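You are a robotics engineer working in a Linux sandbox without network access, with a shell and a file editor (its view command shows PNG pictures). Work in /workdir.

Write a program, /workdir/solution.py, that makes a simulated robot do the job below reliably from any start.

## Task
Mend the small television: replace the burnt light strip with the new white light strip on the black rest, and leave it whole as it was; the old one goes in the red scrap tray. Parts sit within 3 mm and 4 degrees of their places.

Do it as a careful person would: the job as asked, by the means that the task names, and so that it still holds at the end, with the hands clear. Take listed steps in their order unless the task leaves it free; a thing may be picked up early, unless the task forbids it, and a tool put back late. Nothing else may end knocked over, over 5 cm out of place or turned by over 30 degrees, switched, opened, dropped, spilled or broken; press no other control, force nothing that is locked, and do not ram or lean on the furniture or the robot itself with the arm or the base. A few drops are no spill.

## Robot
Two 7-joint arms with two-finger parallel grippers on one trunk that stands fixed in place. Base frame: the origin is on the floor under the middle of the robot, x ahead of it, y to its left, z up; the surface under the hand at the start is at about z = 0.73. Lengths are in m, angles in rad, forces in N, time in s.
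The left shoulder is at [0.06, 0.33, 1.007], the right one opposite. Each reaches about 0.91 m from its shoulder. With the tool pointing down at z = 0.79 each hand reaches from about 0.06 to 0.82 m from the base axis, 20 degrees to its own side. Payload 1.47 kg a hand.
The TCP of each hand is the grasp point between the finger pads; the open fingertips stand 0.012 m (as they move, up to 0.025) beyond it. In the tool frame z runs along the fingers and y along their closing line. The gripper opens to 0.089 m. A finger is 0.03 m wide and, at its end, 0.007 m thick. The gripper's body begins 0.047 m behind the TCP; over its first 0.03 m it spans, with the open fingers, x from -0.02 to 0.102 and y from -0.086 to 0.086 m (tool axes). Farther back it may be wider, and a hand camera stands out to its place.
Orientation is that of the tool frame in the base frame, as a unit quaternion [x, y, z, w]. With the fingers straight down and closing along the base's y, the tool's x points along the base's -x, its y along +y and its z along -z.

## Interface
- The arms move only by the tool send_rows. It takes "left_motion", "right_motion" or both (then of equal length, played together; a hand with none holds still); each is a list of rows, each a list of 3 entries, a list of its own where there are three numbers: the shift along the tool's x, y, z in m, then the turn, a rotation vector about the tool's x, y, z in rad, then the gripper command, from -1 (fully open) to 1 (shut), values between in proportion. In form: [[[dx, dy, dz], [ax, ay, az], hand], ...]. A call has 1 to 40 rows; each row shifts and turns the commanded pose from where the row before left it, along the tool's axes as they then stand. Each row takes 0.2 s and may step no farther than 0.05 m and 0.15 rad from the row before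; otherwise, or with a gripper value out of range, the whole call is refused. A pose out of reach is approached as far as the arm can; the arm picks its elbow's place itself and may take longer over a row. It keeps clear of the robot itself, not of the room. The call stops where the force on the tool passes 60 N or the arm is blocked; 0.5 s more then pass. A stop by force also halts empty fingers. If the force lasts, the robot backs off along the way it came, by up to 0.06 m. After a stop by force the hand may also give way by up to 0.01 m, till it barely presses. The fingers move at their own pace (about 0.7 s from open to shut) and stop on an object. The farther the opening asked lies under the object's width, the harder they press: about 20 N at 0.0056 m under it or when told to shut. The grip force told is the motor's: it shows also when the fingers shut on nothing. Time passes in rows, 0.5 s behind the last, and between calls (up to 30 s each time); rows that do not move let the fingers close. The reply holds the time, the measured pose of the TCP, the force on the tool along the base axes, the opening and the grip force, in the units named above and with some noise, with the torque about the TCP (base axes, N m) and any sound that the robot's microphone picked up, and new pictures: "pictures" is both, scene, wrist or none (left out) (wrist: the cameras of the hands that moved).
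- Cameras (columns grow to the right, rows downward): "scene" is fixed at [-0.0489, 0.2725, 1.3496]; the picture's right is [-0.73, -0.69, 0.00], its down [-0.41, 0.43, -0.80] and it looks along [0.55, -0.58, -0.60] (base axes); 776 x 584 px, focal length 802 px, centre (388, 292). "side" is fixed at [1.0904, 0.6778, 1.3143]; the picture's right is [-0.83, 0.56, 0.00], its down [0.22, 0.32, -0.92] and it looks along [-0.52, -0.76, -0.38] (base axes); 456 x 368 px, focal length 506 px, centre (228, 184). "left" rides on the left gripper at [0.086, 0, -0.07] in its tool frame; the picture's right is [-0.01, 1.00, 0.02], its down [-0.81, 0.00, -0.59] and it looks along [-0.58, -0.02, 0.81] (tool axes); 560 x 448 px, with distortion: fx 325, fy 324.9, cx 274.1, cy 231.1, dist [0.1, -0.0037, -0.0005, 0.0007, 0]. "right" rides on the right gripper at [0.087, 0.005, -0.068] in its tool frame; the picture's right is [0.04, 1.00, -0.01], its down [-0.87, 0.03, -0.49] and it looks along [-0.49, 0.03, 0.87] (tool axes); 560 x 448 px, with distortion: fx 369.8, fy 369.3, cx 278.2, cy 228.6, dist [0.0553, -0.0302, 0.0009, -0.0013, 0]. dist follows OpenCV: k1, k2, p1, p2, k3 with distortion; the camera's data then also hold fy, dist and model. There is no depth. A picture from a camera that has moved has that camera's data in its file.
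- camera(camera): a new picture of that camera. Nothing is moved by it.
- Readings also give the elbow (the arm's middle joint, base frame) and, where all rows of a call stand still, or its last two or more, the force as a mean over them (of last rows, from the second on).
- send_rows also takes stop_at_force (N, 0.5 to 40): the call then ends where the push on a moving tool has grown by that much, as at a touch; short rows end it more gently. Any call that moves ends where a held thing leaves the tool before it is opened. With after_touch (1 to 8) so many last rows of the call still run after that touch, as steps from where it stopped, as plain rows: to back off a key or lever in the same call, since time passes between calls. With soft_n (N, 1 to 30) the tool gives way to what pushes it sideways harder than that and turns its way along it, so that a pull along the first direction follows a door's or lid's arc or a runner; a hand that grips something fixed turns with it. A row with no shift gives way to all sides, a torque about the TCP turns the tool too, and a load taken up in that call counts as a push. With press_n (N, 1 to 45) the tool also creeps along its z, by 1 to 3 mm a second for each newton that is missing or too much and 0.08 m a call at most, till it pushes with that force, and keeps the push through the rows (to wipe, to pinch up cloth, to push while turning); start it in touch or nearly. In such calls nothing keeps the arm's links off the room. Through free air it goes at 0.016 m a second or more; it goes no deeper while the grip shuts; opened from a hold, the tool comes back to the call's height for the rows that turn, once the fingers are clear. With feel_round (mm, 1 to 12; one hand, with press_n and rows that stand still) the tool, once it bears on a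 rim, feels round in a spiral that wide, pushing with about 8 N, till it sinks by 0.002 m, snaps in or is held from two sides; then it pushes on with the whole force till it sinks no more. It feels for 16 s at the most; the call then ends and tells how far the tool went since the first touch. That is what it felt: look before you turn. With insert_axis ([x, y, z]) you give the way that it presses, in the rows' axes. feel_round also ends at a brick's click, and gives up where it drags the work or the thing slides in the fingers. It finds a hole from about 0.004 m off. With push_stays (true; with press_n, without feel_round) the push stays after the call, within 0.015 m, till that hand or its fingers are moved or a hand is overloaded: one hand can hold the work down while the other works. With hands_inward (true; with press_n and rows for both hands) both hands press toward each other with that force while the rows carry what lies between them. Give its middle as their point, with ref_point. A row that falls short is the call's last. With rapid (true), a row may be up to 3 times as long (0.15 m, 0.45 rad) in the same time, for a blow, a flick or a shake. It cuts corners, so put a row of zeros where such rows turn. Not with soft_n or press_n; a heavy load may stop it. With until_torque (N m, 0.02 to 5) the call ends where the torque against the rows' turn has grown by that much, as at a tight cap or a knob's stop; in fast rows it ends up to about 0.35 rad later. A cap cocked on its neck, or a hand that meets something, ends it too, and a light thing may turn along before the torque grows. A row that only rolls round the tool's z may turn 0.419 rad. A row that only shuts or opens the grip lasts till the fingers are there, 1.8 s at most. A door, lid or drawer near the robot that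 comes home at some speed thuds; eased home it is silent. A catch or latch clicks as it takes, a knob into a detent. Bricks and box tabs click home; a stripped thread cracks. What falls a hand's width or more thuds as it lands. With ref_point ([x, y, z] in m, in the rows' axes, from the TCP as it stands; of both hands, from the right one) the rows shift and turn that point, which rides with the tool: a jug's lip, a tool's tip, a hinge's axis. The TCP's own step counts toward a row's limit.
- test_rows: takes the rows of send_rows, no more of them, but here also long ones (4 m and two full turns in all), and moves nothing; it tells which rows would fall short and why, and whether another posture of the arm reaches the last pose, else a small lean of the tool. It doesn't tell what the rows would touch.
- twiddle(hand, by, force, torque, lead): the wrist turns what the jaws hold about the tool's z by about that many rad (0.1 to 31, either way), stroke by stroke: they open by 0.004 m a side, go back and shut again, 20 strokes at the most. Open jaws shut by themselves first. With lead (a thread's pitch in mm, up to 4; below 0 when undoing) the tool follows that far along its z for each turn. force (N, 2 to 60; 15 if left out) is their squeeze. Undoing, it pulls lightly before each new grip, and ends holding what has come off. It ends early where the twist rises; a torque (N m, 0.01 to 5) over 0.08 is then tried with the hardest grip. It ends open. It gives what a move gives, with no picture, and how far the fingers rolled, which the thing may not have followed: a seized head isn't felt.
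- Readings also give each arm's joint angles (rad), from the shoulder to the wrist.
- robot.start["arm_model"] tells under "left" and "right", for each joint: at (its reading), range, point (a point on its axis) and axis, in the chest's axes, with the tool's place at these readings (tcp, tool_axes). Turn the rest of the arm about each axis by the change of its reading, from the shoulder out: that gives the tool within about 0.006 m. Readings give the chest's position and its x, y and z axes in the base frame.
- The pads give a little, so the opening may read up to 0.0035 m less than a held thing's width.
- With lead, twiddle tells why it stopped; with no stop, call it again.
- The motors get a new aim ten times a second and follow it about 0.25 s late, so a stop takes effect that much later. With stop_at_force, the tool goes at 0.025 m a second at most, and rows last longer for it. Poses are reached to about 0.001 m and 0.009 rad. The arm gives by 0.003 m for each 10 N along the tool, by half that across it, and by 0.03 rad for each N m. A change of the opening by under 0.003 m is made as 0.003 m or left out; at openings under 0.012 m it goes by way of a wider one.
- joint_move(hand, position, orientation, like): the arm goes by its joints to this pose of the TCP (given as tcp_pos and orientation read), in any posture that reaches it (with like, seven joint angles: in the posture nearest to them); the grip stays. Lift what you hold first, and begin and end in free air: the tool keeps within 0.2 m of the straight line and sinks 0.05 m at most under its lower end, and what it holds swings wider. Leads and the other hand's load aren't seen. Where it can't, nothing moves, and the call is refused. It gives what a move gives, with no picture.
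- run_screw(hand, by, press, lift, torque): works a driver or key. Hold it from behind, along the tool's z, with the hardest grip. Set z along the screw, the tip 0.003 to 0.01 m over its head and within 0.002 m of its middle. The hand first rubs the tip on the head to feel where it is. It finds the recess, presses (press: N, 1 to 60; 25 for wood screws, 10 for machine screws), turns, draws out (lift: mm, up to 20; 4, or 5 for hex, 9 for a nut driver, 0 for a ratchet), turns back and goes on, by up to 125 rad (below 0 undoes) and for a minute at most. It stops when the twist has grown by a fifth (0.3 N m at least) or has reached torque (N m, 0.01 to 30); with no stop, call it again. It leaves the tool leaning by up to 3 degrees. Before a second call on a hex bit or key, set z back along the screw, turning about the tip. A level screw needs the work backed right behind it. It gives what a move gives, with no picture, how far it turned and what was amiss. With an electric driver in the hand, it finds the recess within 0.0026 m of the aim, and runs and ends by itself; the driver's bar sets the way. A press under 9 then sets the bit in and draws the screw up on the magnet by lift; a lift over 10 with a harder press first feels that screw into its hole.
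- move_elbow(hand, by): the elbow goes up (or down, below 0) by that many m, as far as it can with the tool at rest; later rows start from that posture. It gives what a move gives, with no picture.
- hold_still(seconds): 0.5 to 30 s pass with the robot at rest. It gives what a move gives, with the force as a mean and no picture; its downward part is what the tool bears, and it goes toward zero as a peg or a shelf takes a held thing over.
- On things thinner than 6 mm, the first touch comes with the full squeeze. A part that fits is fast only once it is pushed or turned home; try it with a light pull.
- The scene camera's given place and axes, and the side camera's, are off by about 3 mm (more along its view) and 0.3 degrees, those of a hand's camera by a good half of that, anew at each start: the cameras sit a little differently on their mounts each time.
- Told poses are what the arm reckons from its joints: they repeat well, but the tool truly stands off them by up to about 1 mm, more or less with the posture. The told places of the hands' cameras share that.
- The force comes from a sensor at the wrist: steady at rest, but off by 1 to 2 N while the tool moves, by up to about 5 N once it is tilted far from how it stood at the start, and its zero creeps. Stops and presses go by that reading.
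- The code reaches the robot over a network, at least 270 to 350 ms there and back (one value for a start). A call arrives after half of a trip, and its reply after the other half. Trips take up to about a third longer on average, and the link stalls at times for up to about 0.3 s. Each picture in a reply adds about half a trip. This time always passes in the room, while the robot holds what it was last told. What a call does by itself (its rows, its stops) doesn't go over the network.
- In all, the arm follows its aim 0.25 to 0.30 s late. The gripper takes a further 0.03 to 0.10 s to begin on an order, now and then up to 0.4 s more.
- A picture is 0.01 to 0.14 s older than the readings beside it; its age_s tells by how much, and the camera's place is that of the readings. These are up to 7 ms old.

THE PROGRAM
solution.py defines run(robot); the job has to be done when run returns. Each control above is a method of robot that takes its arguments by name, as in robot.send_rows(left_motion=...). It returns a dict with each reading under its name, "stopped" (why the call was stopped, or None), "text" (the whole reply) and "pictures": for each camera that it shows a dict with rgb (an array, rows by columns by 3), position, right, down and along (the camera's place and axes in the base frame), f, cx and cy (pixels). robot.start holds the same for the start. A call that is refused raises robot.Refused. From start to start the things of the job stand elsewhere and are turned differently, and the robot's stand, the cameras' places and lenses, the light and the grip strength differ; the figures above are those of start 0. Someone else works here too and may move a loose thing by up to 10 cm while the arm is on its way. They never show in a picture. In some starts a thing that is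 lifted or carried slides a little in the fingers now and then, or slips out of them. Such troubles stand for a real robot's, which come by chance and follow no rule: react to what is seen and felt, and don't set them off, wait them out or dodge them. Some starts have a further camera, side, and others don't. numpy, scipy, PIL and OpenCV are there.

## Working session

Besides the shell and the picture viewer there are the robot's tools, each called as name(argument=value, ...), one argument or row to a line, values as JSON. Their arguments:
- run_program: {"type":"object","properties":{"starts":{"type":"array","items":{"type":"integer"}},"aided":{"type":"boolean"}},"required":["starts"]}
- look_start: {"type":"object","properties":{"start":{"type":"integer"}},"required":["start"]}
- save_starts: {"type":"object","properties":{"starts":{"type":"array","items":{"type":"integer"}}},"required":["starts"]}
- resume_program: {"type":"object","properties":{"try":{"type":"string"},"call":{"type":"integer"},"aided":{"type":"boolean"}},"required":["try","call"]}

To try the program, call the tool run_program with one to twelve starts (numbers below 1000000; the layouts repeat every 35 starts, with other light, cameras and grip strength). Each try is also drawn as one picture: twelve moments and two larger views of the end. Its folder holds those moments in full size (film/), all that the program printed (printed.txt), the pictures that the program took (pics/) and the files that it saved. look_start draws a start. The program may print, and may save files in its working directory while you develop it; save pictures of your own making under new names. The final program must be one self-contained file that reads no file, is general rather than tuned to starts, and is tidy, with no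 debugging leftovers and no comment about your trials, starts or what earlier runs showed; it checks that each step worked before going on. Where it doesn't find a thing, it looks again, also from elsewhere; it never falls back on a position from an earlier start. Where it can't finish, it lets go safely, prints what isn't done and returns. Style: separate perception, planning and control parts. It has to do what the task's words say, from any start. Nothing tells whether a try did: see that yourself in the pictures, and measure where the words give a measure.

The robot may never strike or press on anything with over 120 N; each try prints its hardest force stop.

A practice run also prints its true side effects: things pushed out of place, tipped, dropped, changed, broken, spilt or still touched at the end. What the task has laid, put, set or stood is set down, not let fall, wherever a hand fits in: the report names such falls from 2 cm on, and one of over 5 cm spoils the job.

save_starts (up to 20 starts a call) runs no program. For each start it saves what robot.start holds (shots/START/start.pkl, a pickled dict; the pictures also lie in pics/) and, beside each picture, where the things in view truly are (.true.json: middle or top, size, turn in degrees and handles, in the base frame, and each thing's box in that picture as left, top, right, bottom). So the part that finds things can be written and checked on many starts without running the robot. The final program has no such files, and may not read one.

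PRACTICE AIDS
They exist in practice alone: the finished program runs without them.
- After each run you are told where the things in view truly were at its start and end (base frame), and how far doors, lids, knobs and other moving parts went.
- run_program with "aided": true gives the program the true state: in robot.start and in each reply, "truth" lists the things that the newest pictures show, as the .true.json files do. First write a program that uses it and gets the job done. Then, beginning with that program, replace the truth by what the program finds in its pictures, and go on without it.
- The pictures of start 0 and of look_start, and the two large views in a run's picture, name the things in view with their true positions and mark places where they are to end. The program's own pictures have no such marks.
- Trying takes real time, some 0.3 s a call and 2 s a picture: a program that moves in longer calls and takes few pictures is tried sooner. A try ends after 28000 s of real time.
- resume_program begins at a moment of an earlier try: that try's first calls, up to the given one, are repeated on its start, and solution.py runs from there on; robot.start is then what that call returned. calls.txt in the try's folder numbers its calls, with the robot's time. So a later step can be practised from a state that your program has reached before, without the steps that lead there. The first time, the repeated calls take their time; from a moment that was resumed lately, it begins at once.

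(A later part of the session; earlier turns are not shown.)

```bash
cd /workdir && ls -la . src dev && cat build.py && cat dev/tail.py
```

```text
.:
total 76
drwxr-xr-x  8 agent agent  4096 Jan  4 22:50 .
drwxr-xr-x 22 root  root   4096 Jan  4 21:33 ..
-rw-r--r--  1 agent agent   750 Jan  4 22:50 build.py
drwxr-xr-x  2 agent agent  4096 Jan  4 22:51 dev
drwxr-xr-x  2 agent agent  4096 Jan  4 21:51 pics
drwxr-xr-x 14 agent agent  4096 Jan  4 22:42 runs
drwxr-xr-x 57 agent agent  4096 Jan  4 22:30 shots
-rw-r--r--  1 agent agent 31536 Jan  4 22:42 solution.py
drwxr-xr-x  2 agent agent  4096 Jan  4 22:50 src
drwxr-xr-x  3 agent agent  4096 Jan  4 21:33 start0
-rw-r--r--  1 agent agent   927 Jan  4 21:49 summ.py

dev:
total 60
drwxr-xr-x 2 agent agent 4096 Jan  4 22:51 .
drwxr-xr-x 8 agent agent 4096 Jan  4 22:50 ..
-rw-r--r-- 1 agent agent 2677 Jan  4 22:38 ba.py
-rw-r--r-- 1 agent agent 1148 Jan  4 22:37 env.py
-rw-r--r-- 1 agent agent 1954 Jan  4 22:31 fingers.py
-rw-r--r-- 1 agent agent 2774 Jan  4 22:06 kin0.py
-rw-r--r-- 1 agent agent 2636 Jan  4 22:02 lib0.py
-rw-r--r-- 1 agent agent  648 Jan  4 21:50 mont.py
-rw-r--r-- 1 agent agent 1279 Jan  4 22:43 ortho.py
-rw-r--r-- 1 agent agent 3311 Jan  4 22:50 plan.py
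-rw-r--r-- 1 agent agent  326 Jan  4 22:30 shots.py
-rw-r--r-- 1 agent agent 1216 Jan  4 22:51 t.py
-rw-r--r-- 1 agent agent 4510 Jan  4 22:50 tail.py
-rw-r--r-- 1 agent agent 1549 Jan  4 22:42 x.py

src:
total 96
drwxr-xr-x 2 agent agent  4096 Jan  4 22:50 .
drwxr-xr-x 8 agent agent  4096 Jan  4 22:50 ..
-rw-r--r-- 1 agent agent  3934 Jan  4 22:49 10_geometry.py
-rw-r--r-- 1 agent agent 11111 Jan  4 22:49 20_view.py
-rw-r--r-- 1 agent agent  8989 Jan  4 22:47 30_parts.py
-rw-r--r-- 1 agent agent  9393 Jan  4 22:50 35_finding.py
-rw-r--r-- 1 agent agent 17267 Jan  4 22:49 40_planning.py
-rw-r--r-- 1 agent agent  4810 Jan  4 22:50 50_control.py
-rw-r--r-- 1 agent agent 10598 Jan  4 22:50 60_skills.py
-rw-r--r-- 1 agent agent  7037 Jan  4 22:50 70_job.py
"""build.py [final] | [resume RUN STEP [CALL]] [stop STEP] [extra FILE]"""
import sys,glob,re
a=sys.argv[1:]
s='\n\n\n'.join(open(f).read().strip('\n') for f in sorted(glob.glob('/workdir/src/*.py')))+'\n'
if 'final' not in a:
    res=None
    if 'resume' in a:
        i=a.index('resume'); run,step=a[i+1],int(a[i+2])
        call=int(a[i+3]) if len(a)>i+3 and a[i+3].isdigit() else min(int(re.findall(r'_(\d+)\.pkl',f)[0]) for f in glob.glob(f'/workdir/runs/{run}/state{step}_*.pkl'))
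        res=(run,step,call); print(res)
    if 'extra' in a: s+=open(a[a.index('extra')+1]).read()
    s+=f"\nRESUME={res}\nSTOP={int(a[a.index('stop')+1]) if 'stop' in a else None}\n"+open('/workdir/dev/tail.py').read()
open('/workdir/solution.py','w').write(s)


# ----------------------------------------------------------------- development only
import pickle as _pk, time as _time, traceback as _tb
np.set_printoptions(suppress=True, precision=4, linewidth=200)
class _Log:
    def __init__(s, robot, n=0):
        s._r = robot; s.start = robot.start; s.Refused = robot.Refused; s.n = n; s.truth = []; s.t = 0
    def __getattr__(s, name):
        f = getattr(s._r, name)
        def call(**kw):
            try: rep = f(**kw)
            except s.Refused as e:
                print('   REFUSED', name, e); raise
            s.n += 1
            if rep.get('truth') and name == 'camera': s.truth = rep['truth']
            if name != 'camera':
                h = kw.get('hand') or ('left' if 'left_motion' in kw else 'right'); s.t = rep['time_s']
                extra = [l[:150] for l in rep['text'].split('\n') if not l.startswith(('left_', 'right_', 'chest', 'time_s')) and 'joints allow' not in l]
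                extra = [('touch' if 'changed by as much' in l else l) for l in extra]
                print('  %d %s %s%s t%.0f p%s F%s w%.4f q3=%.2f q7=%.2f %s' % (s.n, name[:5], h[0], len(kw.get(h + '_motion', [])) or '', rep['time_s'], rep[h + '_tcp_pos'],
                      rep.get(h + '_mean force', rep[h + '_ft_force']), rep[h + '_gripper_width'], rep[h + '_joint angles'][2], rep[h + '_joint angles'][6], extra or ''))
            return rep
        return call
class _P(_pk.Pickler):
    def persistent_id(s, o):
        if isinstance(o, _Log): return 'robot'
        if isinstance(o, type) and globals().get(o.__name__) is o and o.__module__ == __name__: return o.__name__
class _U(_pk.Unpickler):
    def persistent_load(s, k): return _L if k == 'robot' else globals()[k]
View.__getstate__ = lambda s: {**s.__dict__, 'rgb': s.rgb.astype(np.uint8), '_channels': {}}
def _setstate(s, d): s.__dict__.update(d); s.rgb = s.rgb.astype(np.float32)
View.__setstate__ = _setstate
def _dump(o, name):
    with open(name, 'wb') as f: _P(f).dump(o)
_look = Worker.look
def _look2(s, camera):
    v = _look(s, camera); v.n = _L.n; print('  %d look %s' % (_L.n, camera))
    b = s.bench
    _dump(dict(view=v, truth=_L.truth, parts=b.placed_parts() if b else []), 'v%03d.pkl' % _L.n); return v
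Worker.look = _look2
_TRUE = {'screen': 'silver-framed screen', 'diffuser': 'white diffuser panel', 'case': 'small television case', 'burnt strip': 'burnt light strip',
         'new strip': 'white light strip', 'post': 'blue support post', 'scrap tray': 'red scrap tray'}
_best = best_sighting
def best_sighting(part, views, guesses, freedom, slack=0.005, least_share=0.6):
    s = _best(part, views, guesses, freedom, slack, least_share); ok = s is not None
    if not ok and guesses: s = max((fit(part, views, g, freedom, slack) for g in guesses), key=lambda s: s.support * s.share)
    if s:
        mid = apply(s.pose, (0, 0, (part.top + part.bottom) / 2)); err = ''
        ts = [t for t in _L.truth if t['name'] == _TRUE[part.name]]
        if ts:
            t = min(ts, key=lambda t: np.linalg.norm(mid - t['centre']))
            err = 'ERR %s %.1f' % (((mid - t['centre']) * 1000).round(1), (np.degrees(yaw_of(s.pose)) - t['yaw']) % 180 - 90)
        print('     %s %s %s %s size %.4f n%d %.2f moved %s %s' % ('saw' if ok else 'MISSED', part.name, s.pose[:3, 3], np.degrees([yaw_of(s.pose), s.pose[2, 0], s.pose[2, 1]]).round(1),
              s.growth * part.scale, s.support, s.share, ((s.pose[:3, 3] - guesses[0][:3, 3]) * 1000).round(1), err))
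    return s if ok else None
_run, _steps, _Repair = run, Repair.steps, Repair
def run(robot):
    global _L
    _L = _Log(robot, RESUME[2] if RESUME else 0)
    def steps(s):
        def wrap(i, name, step):
            def go():
                print('== step %d %s: call %d t%.0f cpu %.0f' % (i, name, _L.n, _L.t, _time.process_time()))
                if i: _dump(s, 'state%d_%d.pkl' % (i, _L.n))
                if i == STOP: raise SystemExit
                try: step()
                except Trouble as e:
                    print('TROUBLE', name, '->', e); raise
            return name, go
        return [wrap(i, *x) for i, x in enumerate(_steps(s))][RESUME[1] if RESUME else 0:]
    Repair.steps = steps
    if RESUME:
        old = _U(open('/workdir/runs/%s/state%d_%d.pkl' % RESUME, 'rb')).load()
        Repair.__init__ = lambda s, robot: s.__dict__.update(old.__dict__)
    try: _run(_L)
    except SystemExit: pass
    print('END call %d t%.0f cpu %.0f' % (_L.n, _L.t, _time.process_time()))
```

```bash
cd /workdir && cat src/10_geometry.py src/20_view.py
```

```text
import functools
import itertools
from dataclasses import dataclass

import cv2
import numpy as np
from scipy import fft
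from scipy.spatial import ConvexHull
from scipy.spatial.distance import cdist
from scipy.spatial.transform import Rotation

# =============================================================================
# Geometry: poses are 4 x 4 matrices, lengths are in m
# =============================================================================

X, Y, Z = np.eye(3)
HANDS = ("left", "right")
SIDE = {"left": 1.0, "right": -1.0}
OTHER = {"left": "right", "right": "left"}
FULL_OPENING = 0.0889
FINGER_HALF_WIDTH = 0.015


def pose_of(rotation, position):
    pose = np.eye(4)
    pose[:3, :3], pose[:3, 3] = rotation, position
    return pose


def shift(x=0.0, y=0.0, z=0.0):
    return pose_of(np.eye(3), (x, y, z))


def turn(axis, angle=1.0):
    return pose_of(cv2.Rodrigues(np.asarray(axis, float) * angle)[0], (0, 0, 0))


def inverse(pose):
    return pose_of(pose[:3, :3].T, -pose[:3, :3].T @ pose[:3, 3])


def apply(pose, points):
    return np.asarray(points) @ pose[:3, :3].T + pose[:3, 3]


def rotation_vector(rotation):
    return Rotation.from_matrix(rotation[:3, :3]).as_rotvec()


def yaw_of(pose):
    return np.arctan2(-pose[0, 1], pose[1, 1])


def tilt_of(pose):
    return np.arccos(np.clip(pose[2, 2], -1, 1))


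def level(position, yaw):
    return shift(*position) @ turn(Z, yaw)


def unit(vectors):
    return vectors / np.maximum(np.linalg.norm(vectors, axis=-1, keepdims=True), 1e-12)


def difference(pose, other):
    """Distance and angle between two poses."""
    return (np.linalg.norm(pose[:3, 3] - other[:3, 3]),
            np.linalg.norm(rotation_vector(inverse(pose) @ other)))


def facing(pose, like):
    """Of the two alike-looking poses of a symmetric part, the one turned most like `like`."""
    return pose if pose[:3, 1] @ like[:3, 1] >= 0 else pose @ turn(Z, np.pi)


def raised(pose, height):
    return shift(z=height) @ pose


def between(pose, other, share):
    turned = pose @ turn(rotation_vector(inverse(pose) @ other), share)
    return pose_of(turned[:3, :3], (1 - share) * pose[:3, 3] + share * other[:3, 3])


def box_corners(xs, ys, zs):
    return np.array(list(itertools.product(xs, ys, zs)), float)


def box_surface(box, spacing):
    """Points all over the faces of an (xs, ys, zs) box."""
    points = box_corners(*(np.linspace(low, high, int((high - low) / spacing) + 2) for low, high in box))
    return points[np.isclose(points[:, :, None], np.array(box)).any((1, 2))]


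def grown(box, margin):
    return np.array(box) + (-margin, margin)


def tip_length(opening):
    """How far the fingertips stand beyond the TCP; they swing on 55 mm links."""
    return np.sqrt(0.055 ** 2 - (opening / 2 - 0.009) ** 2) - 0.030


def hand_boxes(opening):
    """A hand's shape in the tool frame as (xs, ys, zs) boxes: six for the fingers, then camera and body."""
    pad, tip, half = opening / 2, tip_length(opening), FINGER_HALF_WIDTH
    fingers = [((-half, half), sorted((side * pad, side * (pad + thickness))), zs) for side in (1, -1)
               for thickness, zs in ((0.007, (tip - 0.018, tip)), (0.015, (tip - 0.04, tip - 0.018)),
                                     (0.042, (-0.077, tip - 0.04)))]
    return fingers + [((0.055, 0.115), (-0.028, 0.028), (-0.11, -0.05)), ((0.04, 0.1), (-0.02, 0.02), (-0.17, -0.11)),
                      ((-0.06, 0.04), (-0.065, 0.065), (-0.18, -0.077)), ((-0.02, 0.02), (-0.05, 0.05), (-0.077, -0.047))]


@functools.lru_cache
def hand_points(opening, spacing):
    return np.vstack([box_surface(box, spacing) for box in hand_boxes(opening)])


def downward(yaw, lean=0.0):
    """A tool that points down, leaning about its closing line; a positive lean lifts the camera's side."""
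    return turn(Z, yaw) @ turn(Y, np.pi + lean)


class Trouble(Exception):
    """A step can't be done, or it didn't work."""


# =============================================================================
# Perception
# =============================================================================

class View:
    """One picture with its camera; a hand's picture also knows the tool's pose and opening."""

    def __init__(self, picture, tool=None, opening=None, mount_error=np.eye(4)):
        self.rgb = np.asarray(picture["rgb"], np.float32)
        self.tool, self.opening = tool, opening
        axes = np.column_stack([picture[key] for key in ("right", "down", "along")])
        self.camera = pose_of(Rotation.from_matrix(axes).as_matrix(), picture["position"])
        self.focal = np.array([picture["f"], picture.get("fy", picture["f"])], float)
        self.centre = np.array([picture["cx"], picture["cy"]], float) - 0.5
        self.distortion = np.array(picture.get("dist", np.zeros(5)), float)
        self.open_area = np.zeros(self.rgb.shape[:2], np.uint8)
        self.open_area[4:-4, 4:-4] = 1
        self._channels = {}
        if tool is not None:
            self.camera = tool @ mount_error @ inverse(tool) @ self.camera
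            for box in hand_boxes(opening)[:6]:
                self.hide(apply(tool, box_corners(*grown(box, 0.001))))

    @property
    def eye(self):
        return self.camera[:3, 3]

    def project(self, points, camera=None):
        """Pixels of points; those well outside the field of view land far off the picture."""
        local = apply(inverse(self.camera if camera is None else camera), points)
        depth = np.maximum(local[..., 2], 1e-3)
        x, y = np.clip(local[..., 0] / depth, -5, 5), np.clip(local[..., 1] / depth, -5, 5)
        k1, k2, p1, p2, k3 = self.distortion
        r2 = np.minimum(x * x + y * y, 1.7)
        radial = 1 + r2 * (k1 + r2 * (k2 + r2 * k3))
        bent = np.stack([x * radial + 2 * p1 * x * y + p2 * (r2 + 2 * x * x),
                         y * radial + 2 * p2 * x * y + p1 * (r2 + 2 * y * y)], -1)
        return bent * self.focal + self.centre

    def on_plane(self, pixel, height):
        """The point at this height that a pixel shows."""
        bent = ((np.asarray(pixel, float) - self.centre) / self.focal).reshape(1, 1, 2)
        straight = cv2.undistortPoints(bent, np.eye(3), self.distortion).ravel()
        ray = self.camera[:3, :3] @ np.append(straight, 1.0)
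        return self.eye + ray * (height - self.eye[2]) / ray[2]

    def hide(self, corners):
        """Leave out of all measurements what a convex body covers."""
        hull = cv2.convexHull(np.rint(self.project(corners)).astype(np.int32))
        cv2.fillConvexPoly(self.open_area, hull, 0)

    def hide_balls(self, balls):
        depths = apply(inverse(self.camera), balls[:, :3])[:, 2]
        for pixel, radius, depth in zip(self.project(balls[:, :3]), balls[:, 3], depths):
            if depth > radius:
                cv2.circle(self.open_area, np.rint(pixel).astype(int).tolist(), int(self.focal[0] * radius / depth), 0, -1)

    def frames(self, points, camera=None, border=12):
        """Whether all the points lie inside the picture."""
        pixels = self.project(points, camera)
        return bool(np.all((pixels > border) & (pixels < np.array(self.open_area.shape[::-1]) - border)))

    def shows(self, pixels):
        rows, columns = self.open_area.shape
        return self.open_area[np.clip(np.rint(pixels[..., 1]), 0, rows - 1).astype(int),
                              np.clip(np.rint(pixels[..., 0]), 0, columns - 1).astype(int)] > 0

    def channel(self, weights):
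        """A mix of the logarithms of red, green and blue, so that the exposure drops out of its steps."""
        if weights not in self._channels:
            self._channels[weights] = np.log(self.rgb + 20) @ np.float32(weights)
        return self._channels[weights]


def sample(image, pixels):
    flat = pixels.reshape(len(pixels), -1, 2).astype(np.float32)
    values = cv2.remap(image, flat, None, cv2.INTER_LINEAR, borderMode=cv2.BORDER_REPLICATE)
    return values.reshape(pixels.shape[:-1] + image.shape[2:])


BRIGHTNESS, REDNESS, BLUENESS = (0.3, 0.4, 0.3), (1.0, -1.0, 0.0), (-1.0, 0.0, 1.0)


@dataclass
class Edges:
    """Points on a part's edges, with the edge's direction and the side on which the channel is higher."""
    points: np.ndarray
    tangents: np.ndarray
    uphill: np.ndarray

    def __add__(self, other):
        return Edges(*(np.vstack(pair) for pair in zip(vars(self).values(), vars(other).values())))

    def __getitem__(self, chosen):
        return Edges(self.points[chosen], self.tangents[chosen], self.uphill[chosen])

    def moved(self, pose):
        return Edges(apply(pose, self.points), self.tangents @ pose[:3, :3].T, self.uphill @ pose[:3, :3].T)


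NO_EDGES = Edges(*np.zeros((3, 0, 3)))


def circle(middle, radius, count=10):
    """A level circle round a dark spot."""
    angles = np.arange(count) * 2 * np.pi / count
    outward = np.column_stack([np.cos(angles), np.sin(angles), np.zeros(count)])
    return Edges(middle + radius * outward, np.cross(Z, outward), outward)


def line(start, end, uphill, spacing):
    start, end = np.array(start, float), np.array(end, float)
    count = max(2, round(np.linalg.norm(end - start) / spacing))
    points = np.linspace(start, end, count + 2)[1:-1]
    return Edges(points, np.tile(unit(end - start), (count, 1)), np.tile(uphill, (count, 1)).astype(float))


@dataclass
class Matches:
    """Where one view shows a model's edge points, and how many of them it could have shown."""
    view: View
    edges: Edges
    pixels: np.ndarray
    normals: np.ndarray
    expected: int


def match_edges(view, edges, pose, weights, reach, least_step=0.02):
    """Look across each edge, `reach` pixels to either side, for a step of the right sign."""
    placed = edges.moved(pose)
    pixels = view.project(placed.points)
    along = unit(view.project(placed.points + 1e-3 * placed.tangents) - pixels)
    normals = along[:, ::-1] * (1, -1)
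    normals *= np.sign(np.sum(normals * (view.project(placed.points + 1e-3 * placed.uphill) - pixels), 1))[:, None]
    seen = view.shows(pixels) & view.shows(pixels + reach * normals) & view.shows(pixels - reach * normals)
    edges, pixels, along, normals = edges[seen], pixels[seen], along[seen], normals[seen]
    if not seen.any():
        return Matches(view, edges, pixels, normals, 0)
    offsets = np.arange(-reach - 1.5, reach + 1.6, 0.5)
    grid = (pixels[:, None, None] + offsets[None, :, None, None] * normals[:, None, None]
            + np.arange(-2, 3)[None, None, :, None] * along[:, None, None])
    colours = sample(view.rgb, grid).mean(2)
    ahead, behind, offsets = colours[:, 4:], colours[:, :-4], offsets[2:-2]
    steps = np.log((ahead + 20) / (behind + 20)) @ weights
    is_peak = (steps[:, 1:-1] >= steps[:, :-2]) & (steps[:, 1:-1] >= steps[:, 2:])
    merit = np.sqrt(np.maximum(steps[:, 1:-1], 0)) * is_peak * np.exp(-0.5 * (offsets[1:-1] / reach) ** 2)
    index, best = np.arange(len(pixels)), merit.argmax(1) + 1
    # The step's middle is taken in plain intensities: logarithms would draw it to the dark side.
    mix = weights / (ahead[index, best] + behind[index, best] + 40)
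    slopes = np.einsum("nkc,nc->nk", ahead - behind, mix) * (np.abs(offsets - offsets[best, None]) <= 1.5)
    slopes = np.maximum(slopes - 0.5 * slopes.max(1, keepdims=True), 1e-9)
    found = pixels + normals * (slopes @ offsets / slopes.sum(1))[:, None]
    good = (merit.max(1) > 0) & (steps[index, best] > least_step)
    return Matches(view, edges[good], found[good], normals[good], len(pixels))


def robust_solve(residuals, freedom, prior, tolerance):
    """Gauss-Newton on pixel residuals, with each unknown held near `prior` by its `freedom`."""
    values = np.zeros(len(freedom))
    start = residuals(values)
    jacobian = np.column_stack([(residuals(1e-5 * axis) - start) / 1e-5 for axis in np.eye(len(freedom))])
    stiffness = 1 / np.maximum(freedom, 1e-7) ** 2
    errors = start
    for width in tolerance * np.array([3, 2, 1.5, 1, 1, 1]):
        weighted = jacobian.T / (1 + (errors / width) ** 2) ** 2
        values = np.linalg.solve(weighted @ jacobian + np.diag(stiffness), stiffness * prior - weighted @ start)
        errors = start + jacobian @ values
    return values, errors


def nudge(values):
    """A small shift, turn and growth as one matrix."""
    return shift(*values[:3]) @ turn(values[3:6]) @ np.diag([1 + values[6]] * 3 + [1])


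def pixel_errors(matches, pose):
    return np.concatenate([np.sum((m.view.project(apply(pose, m.edges.points)) - m.pixels) * m.normals, 1)
                           for m in matches])


def finger_outline():
    """The outline of the open fingertips as the hand's own camera sees it, in the tool frame."""
    pad, tip, back, front = FULL_OPENING / 2, 0.0106, -0.0152, 0.0144
    edges = NO_EDGES
    for side in (1, -1):
        inner, outer = side * pad, side * (pad + 0.0071)
        edges += line((-0.011, inner, tip), (0.011, inner, tip), -side * Y, 0.0015)
        edges += line((back, inner, tip - 0.005), (back, inner, tip - 0.022), -side * Y, 0.0015)
        edges += line((front, inner + side * 0.002, tip), (front, outer - side * 0.0006, tip), Z, 0.0007)
        edges += line((0.015, outer, tip - 0.004), (0.015, outer, tip - 0.014), side * Y, 0.0015)
    return edges


def measure_mount_error(pictures, tools):
    """How a hand's camera sits off its told place, from where it sees its own open fingers."""
    views = [View(picture) for picture in pictures]
    for view, tool in zip(views, tools):
        view.camera = inverse(tool) @ view.camera
    best, best_share = np.eye(4), 0.0
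    for depth in (0.0, -0.005, 0.005):
        pose = shift(-0.6 * depth, 0, 0.8 * depth)
        for reach in (14, 8, 4, 2):
            matches = [match_edges(view, finger_outline(), pose, BRIGHTNESS, reach, 0.1) for view in views]
            step, errors = robust_solve(lambda values: pixel_errors(matches, pose @ shift(*values)),
                                        np.full(3, 0.01), np.zeros(3), reach / 3)
            pose = pose @ shift(*step)
        share = np.sum(np.abs(errors) < 0.7) / max(1, sum(m.expected for m in matches))
        if share > best_share:
            best, best_share = inverse(pose), share
    return best, best_share


class TopView:
    """A level grid on which pictures are laid out as if seen from straight above."""

    def __init__(self, middle, radius, cell):
        self.cell = cell
        self.xs, self.ys = (middle[i] + np.arange(-radius, radius, cell) for i in (0, 1))

    def pixels(self, view, plane):
        """Pixels of the grid's points; `plane` is the pose of the grid."""
        xs, ys = np.meshgrid(self.xs, self.ys, indexing="ij")
        return view.project(apply(plane, np.stack([xs, ys, np.zeros_like(xs)], -1)))

    def cells(self, points):
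        index = np.rint((np.asarray(points)[..., :2] - (self.xs[0], self.ys[0])) / self.cell).astype(int)
        index = np.clip(index, 0, (len(self.xs) - 1, len(self.ys) - 1))
        return index[..., 0], index[..., 1]
```

```bash
cd /workdir && cat src/30_parts.py src/35_finding.py
```

```text
# --- What the parts look like. Sizes are nominal; one measured factor scales them all. ---

def rectangle(half, uphill_inward, spacing, middle=(0, 0, 0)):
    """The four sides of a level rectangle, each with its outward direction."""
    for across, along in ((X, Y), (Y, X)):
        for outward in (across, -across):
            mid, reach = middle + outward * np.append(half, 0), along * np.append(half, 0)
            yield line(mid - reach, mid + reach, -outward if uphill_inward else outward, spacing), outward


def wall_angle(edges, wall_normal, depth, eye):
    """Under what angle an eye sees the wall below each edge point; negative where it is hidden."""
    sight = eye - edges.points
    return depth * (sight @ wall_normal) / np.sum(sight ** 2, 1)


def typical(views, points, weights):
    """The median of a channel over those points that the views show; NaN if they show none."""
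    values = []
    for view in views:
        pixels = view.project(points)
        values.extend(sample(view.channel(weights), pixels)[view.shows(pixels)])
    return np.median(values) if values else np.nan


class Part:
    """A part's long axis is its y; `pose` is where it was last known to be."""
    channel = BRIGHTNESS
    search_cell = 0.0025
    least_support = 40
    pose = None

    def __init__(self, name, scale, half, heights):
        self.name, self.scale = name, scale
        self.half = scale * np.array(half)
        self.bottom, self.top = scale * np.array(heights)

    def edges(self, eye=None):
        """The edges to be seen from `eye`, which is given in the part's frame."""
        raise NotImplementedError

    def plausible(self, views, pose):
        """Whether the colours at this pose are the part's."""
        return True

    def box(self):
        return (-self.half[0], self.half[0]), (-self.half[1], self.half[1]), (self.bottom, self.top)

    def blocks(self):
        """The boxes that a hand has to stay out of."""
        return [self.box()]

    def corners(self, pose=None, margin=0.0):
        xs, ys, zs = self.box()
        return apply(self.pose if pose is None else pose, box_corners(*grown((xs, ys), margin), zs))


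class Hollow(Part):
    """A floor with a rim round it; the origin is in the middle, level with the rim's top."""

    def __init__(self, name, scale, half, height, rim, depth):
        super().__init__(name, scale, half, (-height, 0.0))
        self.rim, self.depth = scale * rim, scale * depth

    def blocks(self):
        (xs, ys, zs), (x, y) = self.box(), self.half - self.rim
        return [(xs, ys, (zs[0], -self.depth)), ((xs[0], -x), ys, zs), ((x, xs[1]), ys, zs),
                (xs, (ys[0], -y), zs), (xs, (y, ys[1]), zs)]


class Panel(Hollow):
    """A sheet in a bright frame; when it is home, its top lies `seat_height` above the case's rim."""

    def __init__(self, name, scale, half, height, rim, depth, side_height, seat_height, dark):
        super().__init__(name, scale, half, height, rim, depth)
        self.side_height, self.seat_height, self.dark = scale * side_height, scale * seat_height, dark
        self.grip_width = self.rim

    def edges(self, eye=None):
        found = NO_EDGES
        for half, sign, depth in ((self.half, 1, self.side_height), (self.half - self.rim, -1, self.depth)):
            for side, outward in rectangle(half, sign > 0, 0.005):
                if eye is not None:    # a wall seen as a sliver would blur the edge above it
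                    angle = wall_angle(side, sign * outward, depth, eye)
                    side = side[(angle < 0.001) | (angle > 0.012)]
                found += side
        return found

    def plausible(self, views, pose):
        ring = sum((side for side, _ in rectangle(self.half - self.rim / 2, True, 0.02)), NO_EDGES).points
        rim, sheet = (typical(views, apply(pose, points), BRIGHTNESS) for points in (ring, 0.55 * ring))
        return np.isnan(rim - sheet) or (rim - sheet > 0.35) == self.dark


def screen_part(scale):
    return Panel("screen", scale, (0.0837, 0.1327), height=0.029, rim=0.0137, depth=0.009,
                 side_height=0.029, seat_height=0.023, dark=True)


def diffuser_part(scale):
    return Panel("diffuser", scale, (0.080, 0.129), height=0.017, rim=0.009, depth=0.010,
                 side_height=0.012, seat_height=0.012, dark=False)


class Strip(Part):
    """A light strip; the origin is in the middle of the board's upper face."""
    search_cell = 0.0015
    least_support = 22
    PADS = (-0.066, -0.022, 0.022, 0.066)
    LENSES = (-0.09, 0.0, 0.09)

    def __init__(self, scale, burnt):
        super().__init__("burnt strip" if burnt else "new strip", scale, (0.009, 0.110), (-0.002, 0.0077))
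        self.burnt, self.grip_width = burnt, scale * 0.015
        self.outline_shows = True    # not so for a white board over the case's white floor

    def pads(self):
        size, spots = self.scale * np.array([0.00355, 0.00448]), self.scale * np.array(self.PADS)
        return sum((side for y in spots for side, _ in rectangle(size, False, 0.0025, y * Y)), NO_EDGES)

    def edges(self, eye=None):
        found, lenses = self.pads(), self.scale * np.array(self.LENSES)
        if not self.burnt:
            found = sum((circle(y * Y + self.top * Z, 0.00195 * self.scale) for y in lenses), found)
        if self.outline_shows:
            outline = sum((side for side, _ in rectangle(self.half, not self.burnt, 0.004)), NO_EDGES)
            found += outline[np.abs(outline.points[:, 1:2] - lenses).min(1) > 0.012]
        return found

    def board_redness(self, views, pose):
        return typical(views, apply(pose, self.scale * box_corners((-0.0065, 0.0065), self.PADS, (0,))), REDNESS)

    def plausible(self, views, pose):
        pads = typical(views, apply(pose, self.scale * box_corners((0,), self.PADS, (0,))), REDNESS)
        redder = pads - self.board_redness(views, pose)
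        return redder < 0.05 if self.burnt else redder > 0.05


class Post(Part):
    """A support post, a cylinder with a pointed top; the origin is in the middle of its foot."""
    channel = BLUENESS
    least_support = 16

    def __init__(self, scale):
        super().__init__("post", scale, (0.007, 0.007), (0.0, 0.0184))
        self.grip_width = scale * 0.014
        rings = ((0.007, 0.0), (0.007, 0.013), (0.001, 0.0184))
        self.skin = scale * np.vstack([circle(height * Z, radius, 36).points for radius, height in rings])

    def edges(self, eye=None):
        middle = self.skin.mean(0)
        sight, *across = np.linalg.svd([middle - eye])[2]
        rays = self.skin - eye
        flat = 1000 * (rays @ np.transpose(across)) / (rays @ sight)[:, None]
        corners = self.skin[cv2.convexHull(flat.astype(np.float32), returnPoints=False).ravel()]
        following = np.roll(corners, 1, 0)
        points = (corners + following) / 2
        return Edges(points, unit(following - corners), unit(middle - points))


class Case(Hollow):
    """The open case, with a seat for a strip on either side (-1, 1) and a pin at either end of each."""
    search_cell = 0.002

    def __init__(self, scale):
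        super().__init__("case", scale, (0.080, 0.129), height=0.038, rim=0.004, depth=0.026)
        self.strip = Strip(scale, burnt=False)
        self.filled_seats = (-1, 1)

    def seat(self, side):
        return shift(side * 0.038 * self.scale, 0, -self.strip.bottom - self.depth)

    def pin(self, side, end):
        """Where a post's foot is when the post is home."""
        return self.seat(side) @ shift(y=end * 0.045 * self.scale)

    def edges(self, eye=None):
        found = sum((self.strip.pads().moved(self.seat(side)) for side in self.filled_seats), NO_EDGES)
        for side, outward in rectangle(self.half - self.rim, True, 0.005):
            if eye is not None and wall_angle(side, -outward, 1.0, eye)[0] > 0:
                side = side.moved(shift(z=-0.002 * self.scale))    # the white lining ends below the rim
            found += side
        return found

    def plausible(self, views, pose):
        return not self.filled_seats or any(self.strip.plausible(views, pose @ self.seat(side))
                                            for side in self.filled_seats)


class Tray(Hollow):
    channel = REDNESS
    least_support = 25

    def __init__(self, scale):
        super().__init__("scrap tray", scale, (0.035, 0.130), height=0.022, rim=0.003, depth=0.018)

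    def edges(self, eye=None):
        found = NO_EDGES
        for side, outward in rectangle(self.half, True, 0.006):
            if eye is not None:
                wall_shows = wall_angle(side, outward, 1.0, eye)[0] > 0
                side = side.moved(shift(z=self.bottom + 0.0015 if wall_shows else -0.0015))
            found += side
        return found

    def plausible(self, views, pose):
        floor = box_corners((-0.02, 0.02), np.linspace(-0.1, 0.1, 6), (-self.depth / 2,))
        return typical(views, apply(pose, floor), REDNESS) > 0.4


# --- Finding a part: a coarse search over a plane, then a fit of its edges in the pictures. ---

# What a fit may change: shifts along and turns about the part's axes, and its size.
LEVEL_AT_HEIGHT = np.array([1, 1, 0, 0, 0, 8, 0])
LEVEL = np.array([1, 1, 1, 0, 0, 8, 0])
ANY_POSE = np.array([1, 1, 1, 8, 8, 8, 0])
ANY_HEIGHT = np.array([0, 0, 1, 0, 0, 0, 0])
ANY_SIZE = np.array([0, 0, 0, 0, 0, 0, 8])


@dataclass
class Sighting:
    pose: np.ndarray
    growth: float    # size relative to the model
    support: int     # edge points that the pictures confirm
    share: float     # ... as a share of those in view


def fit(part, views, guess, freedom, slack=0.005):
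    """Refine a pose that is at most about `slack` off."""
    pose, total = guess, np.zeros(7)
    for fraction in (1, 0.7, 0.45, 0.25, 0.1, 0):
        matches, reaches = [], []
        for view in views:
            pixels_per_metre = view.focal[0] / np.linalg.norm(view.eye - pose[:3, 3])
            reaches.append(np.clip(round(fraction * slack * pixels_per_metre), 3, 30))
            edges = part.edges(apply(np.linalg.inv(pose), view.eye))
            matches.append(match_edges(view, edges, pose, part.channel, reaches[-1]))
        if sum(len(m.pixels) for m in matches) < 10:
            return Sighting(guess, 1.0, 0, 0.0)
        step, errors = robust_solve(lambda values: pixel_errors(matches, pose @ nudge(values)),
                                    freedom * slack / 2, -total, max(reaches) / 2.5)
        pose, total = pose @ nudge(step), total + step
    growth, support = np.linalg.norm(pose[:3, 0]), int(np.sum(np.abs(errors) < 1.2))
    return Sighting(pose_of(pose[:3, :3] / growth, pose[:3, 3]), growth, support,
                    support / sum(m.expected for m in matches))


def slope_field(part, views, grid, plane):
    """Directions in which the part's channel rises on a plane, as complex numbers of at most unit size."""
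    field, count = 0j, 0.0
    for view in views:
        pixels = grid.pixels(view, plane)
        image = cv2.GaussianBlur(sample(view.channel(part.channel), pixels), (0, 0), 0.9)
        seen = cv2.erode(view.shows(pixels).astype(np.uint8), np.ones((5, 5)))
        along_x, along_y = np.gradient(image)
        slope = along_x + 1j * along_y
        field, count = field + seen * slope / (np.abs(slope) + 0.04), count + seen
    return (field / np.sqrt(np.maximum(count, 1))).astype(np.complex64)


def search(part, views, plane, radius, yaw_range=np.pi / 2, count=3):
    """The likeliest poses, with scores, within `radius` of a plane's origin and `yaw_range` of its axes."""
    grid = TopView((0, 0), radius + np.linalg.norm(part.half) + 0.005, part.search_cell)
    size = (fft.next_fast_len(len(grid.xs)),) * 2
    spectrum = fft.fft2(slope_field(part, views, grid, plane), size)
    near = np.hypot(grid.xs[:, None], grid.ys) <= radius
    edges, peaks = part.edges(), []
    for yaw in np.arange(-yaw_range, yaw_range, np.radians(1.5)):
        turned, pattern = edges.moved(turn(Z, yaw)), np.zeros(size, np.complex64)
        cells = np.rint(turned.points[:, :2] / grid.cell).astype(int)
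        np.add.at(pattern, tuple(cells.T), turned.uphill[:, 0] + 1j * turned.uphill[:, 1])
        scores = fft.ifft2(spectrum * np.conj(fft.fft2(pattern))).real[:len(near), :len(near)] * near
        i, j = np.unravel_index(scores.argmax(), scores.shape)
        peaks.append((scores[i, j] / len(cells), plane @ level((grid.xs[i], grid.ys[j], 0), yaw)))
    distinct = []
    for score, pose in sorted(peaks, key=lambda peak: -peak[0]):
        gaps = [difference(pose, other) for _, other in distinct]
        if len(distinct) < count and all(distance > 0.008 or angle > 0.1 for distance, angle in gaps):
            distinct.append((score, pose))
    return distinct


def best_sighting(part, views, guesses, freedom, slack=0.005, least_share=0.6):
    """The best supported fit that looks like the part, or None."""
    sightings = [fit(part, views, guess, freedom, slack) for guess in guesses]
    sightings = [s for s in sightings
                 if s.share >= least_share and s.support >= part.least_support and part.plausible(views, s.pose)]
    return max(sightings, key=lambda s: s.support * s.share, default=None)


def spot_screen(view, plane, radius):
    """The screen as it would be if it lay in `plane`, whatever its size; None if the view doesn't show it."""
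    peaks = []
    for scale in (0.88, 0.92, 0.96, 1.0, 1.04, 1.08, 1.12):
        part = screen_part(scale)
        part.search_cell = 0.005
        peaks += [(score, pose, part) for score, pose in search(part, [view], plane, radius, count=1)]
    _, guess, part = max(peaks, key=lambda peak: peak[0])
    sighting = best_sighting(part, [view], [guess], LEVEL_AT_HEIGHT + ANY_SIZE, 0.008)
    if sighting:
        sighting.growth *= part.scale
    return sighting


def measure_screen(views, near):
    """The screen's pose and size, from where the lines of sight of two views to its middle meet."""
    sightings = [spot_screen(view, near, 0.15) for view in views]
    if not all(sightings):
        return None
    rays = [s.pose[:3, 3] - view.eye for s, view in zip(sightings, views)]
    stretch = np.linalg.lstsq(np.column_stack([rays[0], -rays[1]]), views[1].eye - views[0].eye, rcond=None)[0][0]
    scale = sightings[0].growth * stretch
    guess = pose_of(sightings[0].pose[:3, :3], views[0].eye + stretch * rays[0])
    sighting = best_sighting(screen_part(scale), views, [guess], LEVEL + ANY_SIZE)
    if sighting:
        sighting.growth *= scale
    return sighting


def blue_spots(view, case, height):
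    """Where, at this height, the blue things inside the case would stand."""
    floor = apply(case.pose, box_corners(*grown(case.box()[:2], -0.006), (-case.depth, -0.008)))
    inside = np.zeros_like(view.open_area)
    cv2.fillConvexPoly(inside, cv2.convexHull(np.rint(view.project(floor)).astype(np.int32)), 1)
    inside = (inside & view.open_area) > 0
    if not inside.any():
        return []
    blueness = cv2.blur(view.channel(BLUENESS), (3, 3))
    blue = inside & (blueness > np.median(blueness[inside]) + 0.2)
    _, _, stats, middles = cv2.connectedComponentsWithStats(blue.astype(np.uint8))
    return [view.on_plane(middle, height) for middle, stat in zip(middles[1:], stats[1:]) if stat[-1] > 80]


class Bench:
    """What is known of the work place: the table's height, the bare parts of its mat, and the parts."""

    def __init__(self, screen_pose, scale):
        self.screen, self.diffuser, self.case = screen_part(scale), diffuser_part(scale), Case(scale)
        self.old_strip, self.new_strip, self.tray = Strip(scale, True), Strip(scale, False), Tray(scale)
        self.posts = {(side, end): Post(scale) for side in (-1, 1) for end in (-1, 1)}
        self.screen.pose = screen_pose
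        self.case.pose = raised(screen_pose, -self.screen.seat_height)
        self.in_set = [self.case, self.screen]    # the parts that move when the case moves
        self.table = self.case.pose[2, 3] + self.case.bottom
        self.grid = TopView(screen_pose[:2, 3], 0.7, 0.005)
        self.bare_mat = np.zeros((len(self.grid.xs), len(self.grid.ys)), bool)

    def placed_parts(self):
        parts = self.screen, self.diffuser, self.case, self.old_strip, self.new_strip, self.tray, *self.posts.values()
        return [part for part in parts if part.pose is not None]

    def note(self, part, pose):
        """Record where a part was seen. The case, or a panel on it, also tells where the rest of the set is."""
        if part in self.in_set and isinstance(part, Hollow):
            change = pose @ inverse(part.pose)
            for other in self.in_set:
                other.pose = change @ other.pose
        part.pose = pose

    def put_in_set(self, part, place):
        part.pose = self.case.pose @ place
        if part not in self.in_set:
            self.in_set.append(part)

    def take_from_set(self, part):
        if part in self.in_set:
            self.in_set.remove(part)

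    def on_table(self, part, pose):
        return level((*pose[:2, 3], self.table - part.bottom), yaw_of(pose))

    def map_mat(self, views):
        """Mark where any of the views shows the blue of the mat that lies round the set."""
        places = np.stack(np.meshgrid(self.grid.xs, self.grid.ys, [0.0], indexing="ij"), -1)[:, :, 0]
        outside = (np.abs(apply(inverse(self.case.pose), places)[..., :2]) - self.case.half).max(-1)
        bare = np.zeros_like(self.bare_mat)
        for view in views:
            pixels = self.grid.pixels(view, shift(z=self.table))
            red, green, blue = np.log(sample(cv2.blur(view.rgb, (3, 3)), pixels) + 6).transpose(2, 0, 1)
            hue, seen = np.stack([blue - red, green - red], -1), view.shows(pixels)
            ring = hue[seen & (outside > 0.02) & (outside < 0.2) & (hue[..., 0] > 0.15)]
            if len(ring) > 200:
                usual = np.median(ring, 0)
                bare |= seen & (np.linalg.norm(hue - usual, axis=-1) < 0.05 + 0.3 * usual[0])
        bare = cv2.morphologyEx(bare.astype(np.uint8), cv2.MORPH_CLOSE, np.ones((2, 2)))
        _, labels, stats, _ = cv2.connectedComponentsWithStats(cv2.morphologyEx(bare, cv2.MORPH_OPEN, np.ones((5, 5))))
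        near_set = np.unique(labels[outside < 0.15])
        self.bare_mat = np.isin(labels, near_set[near_set > 0])
```

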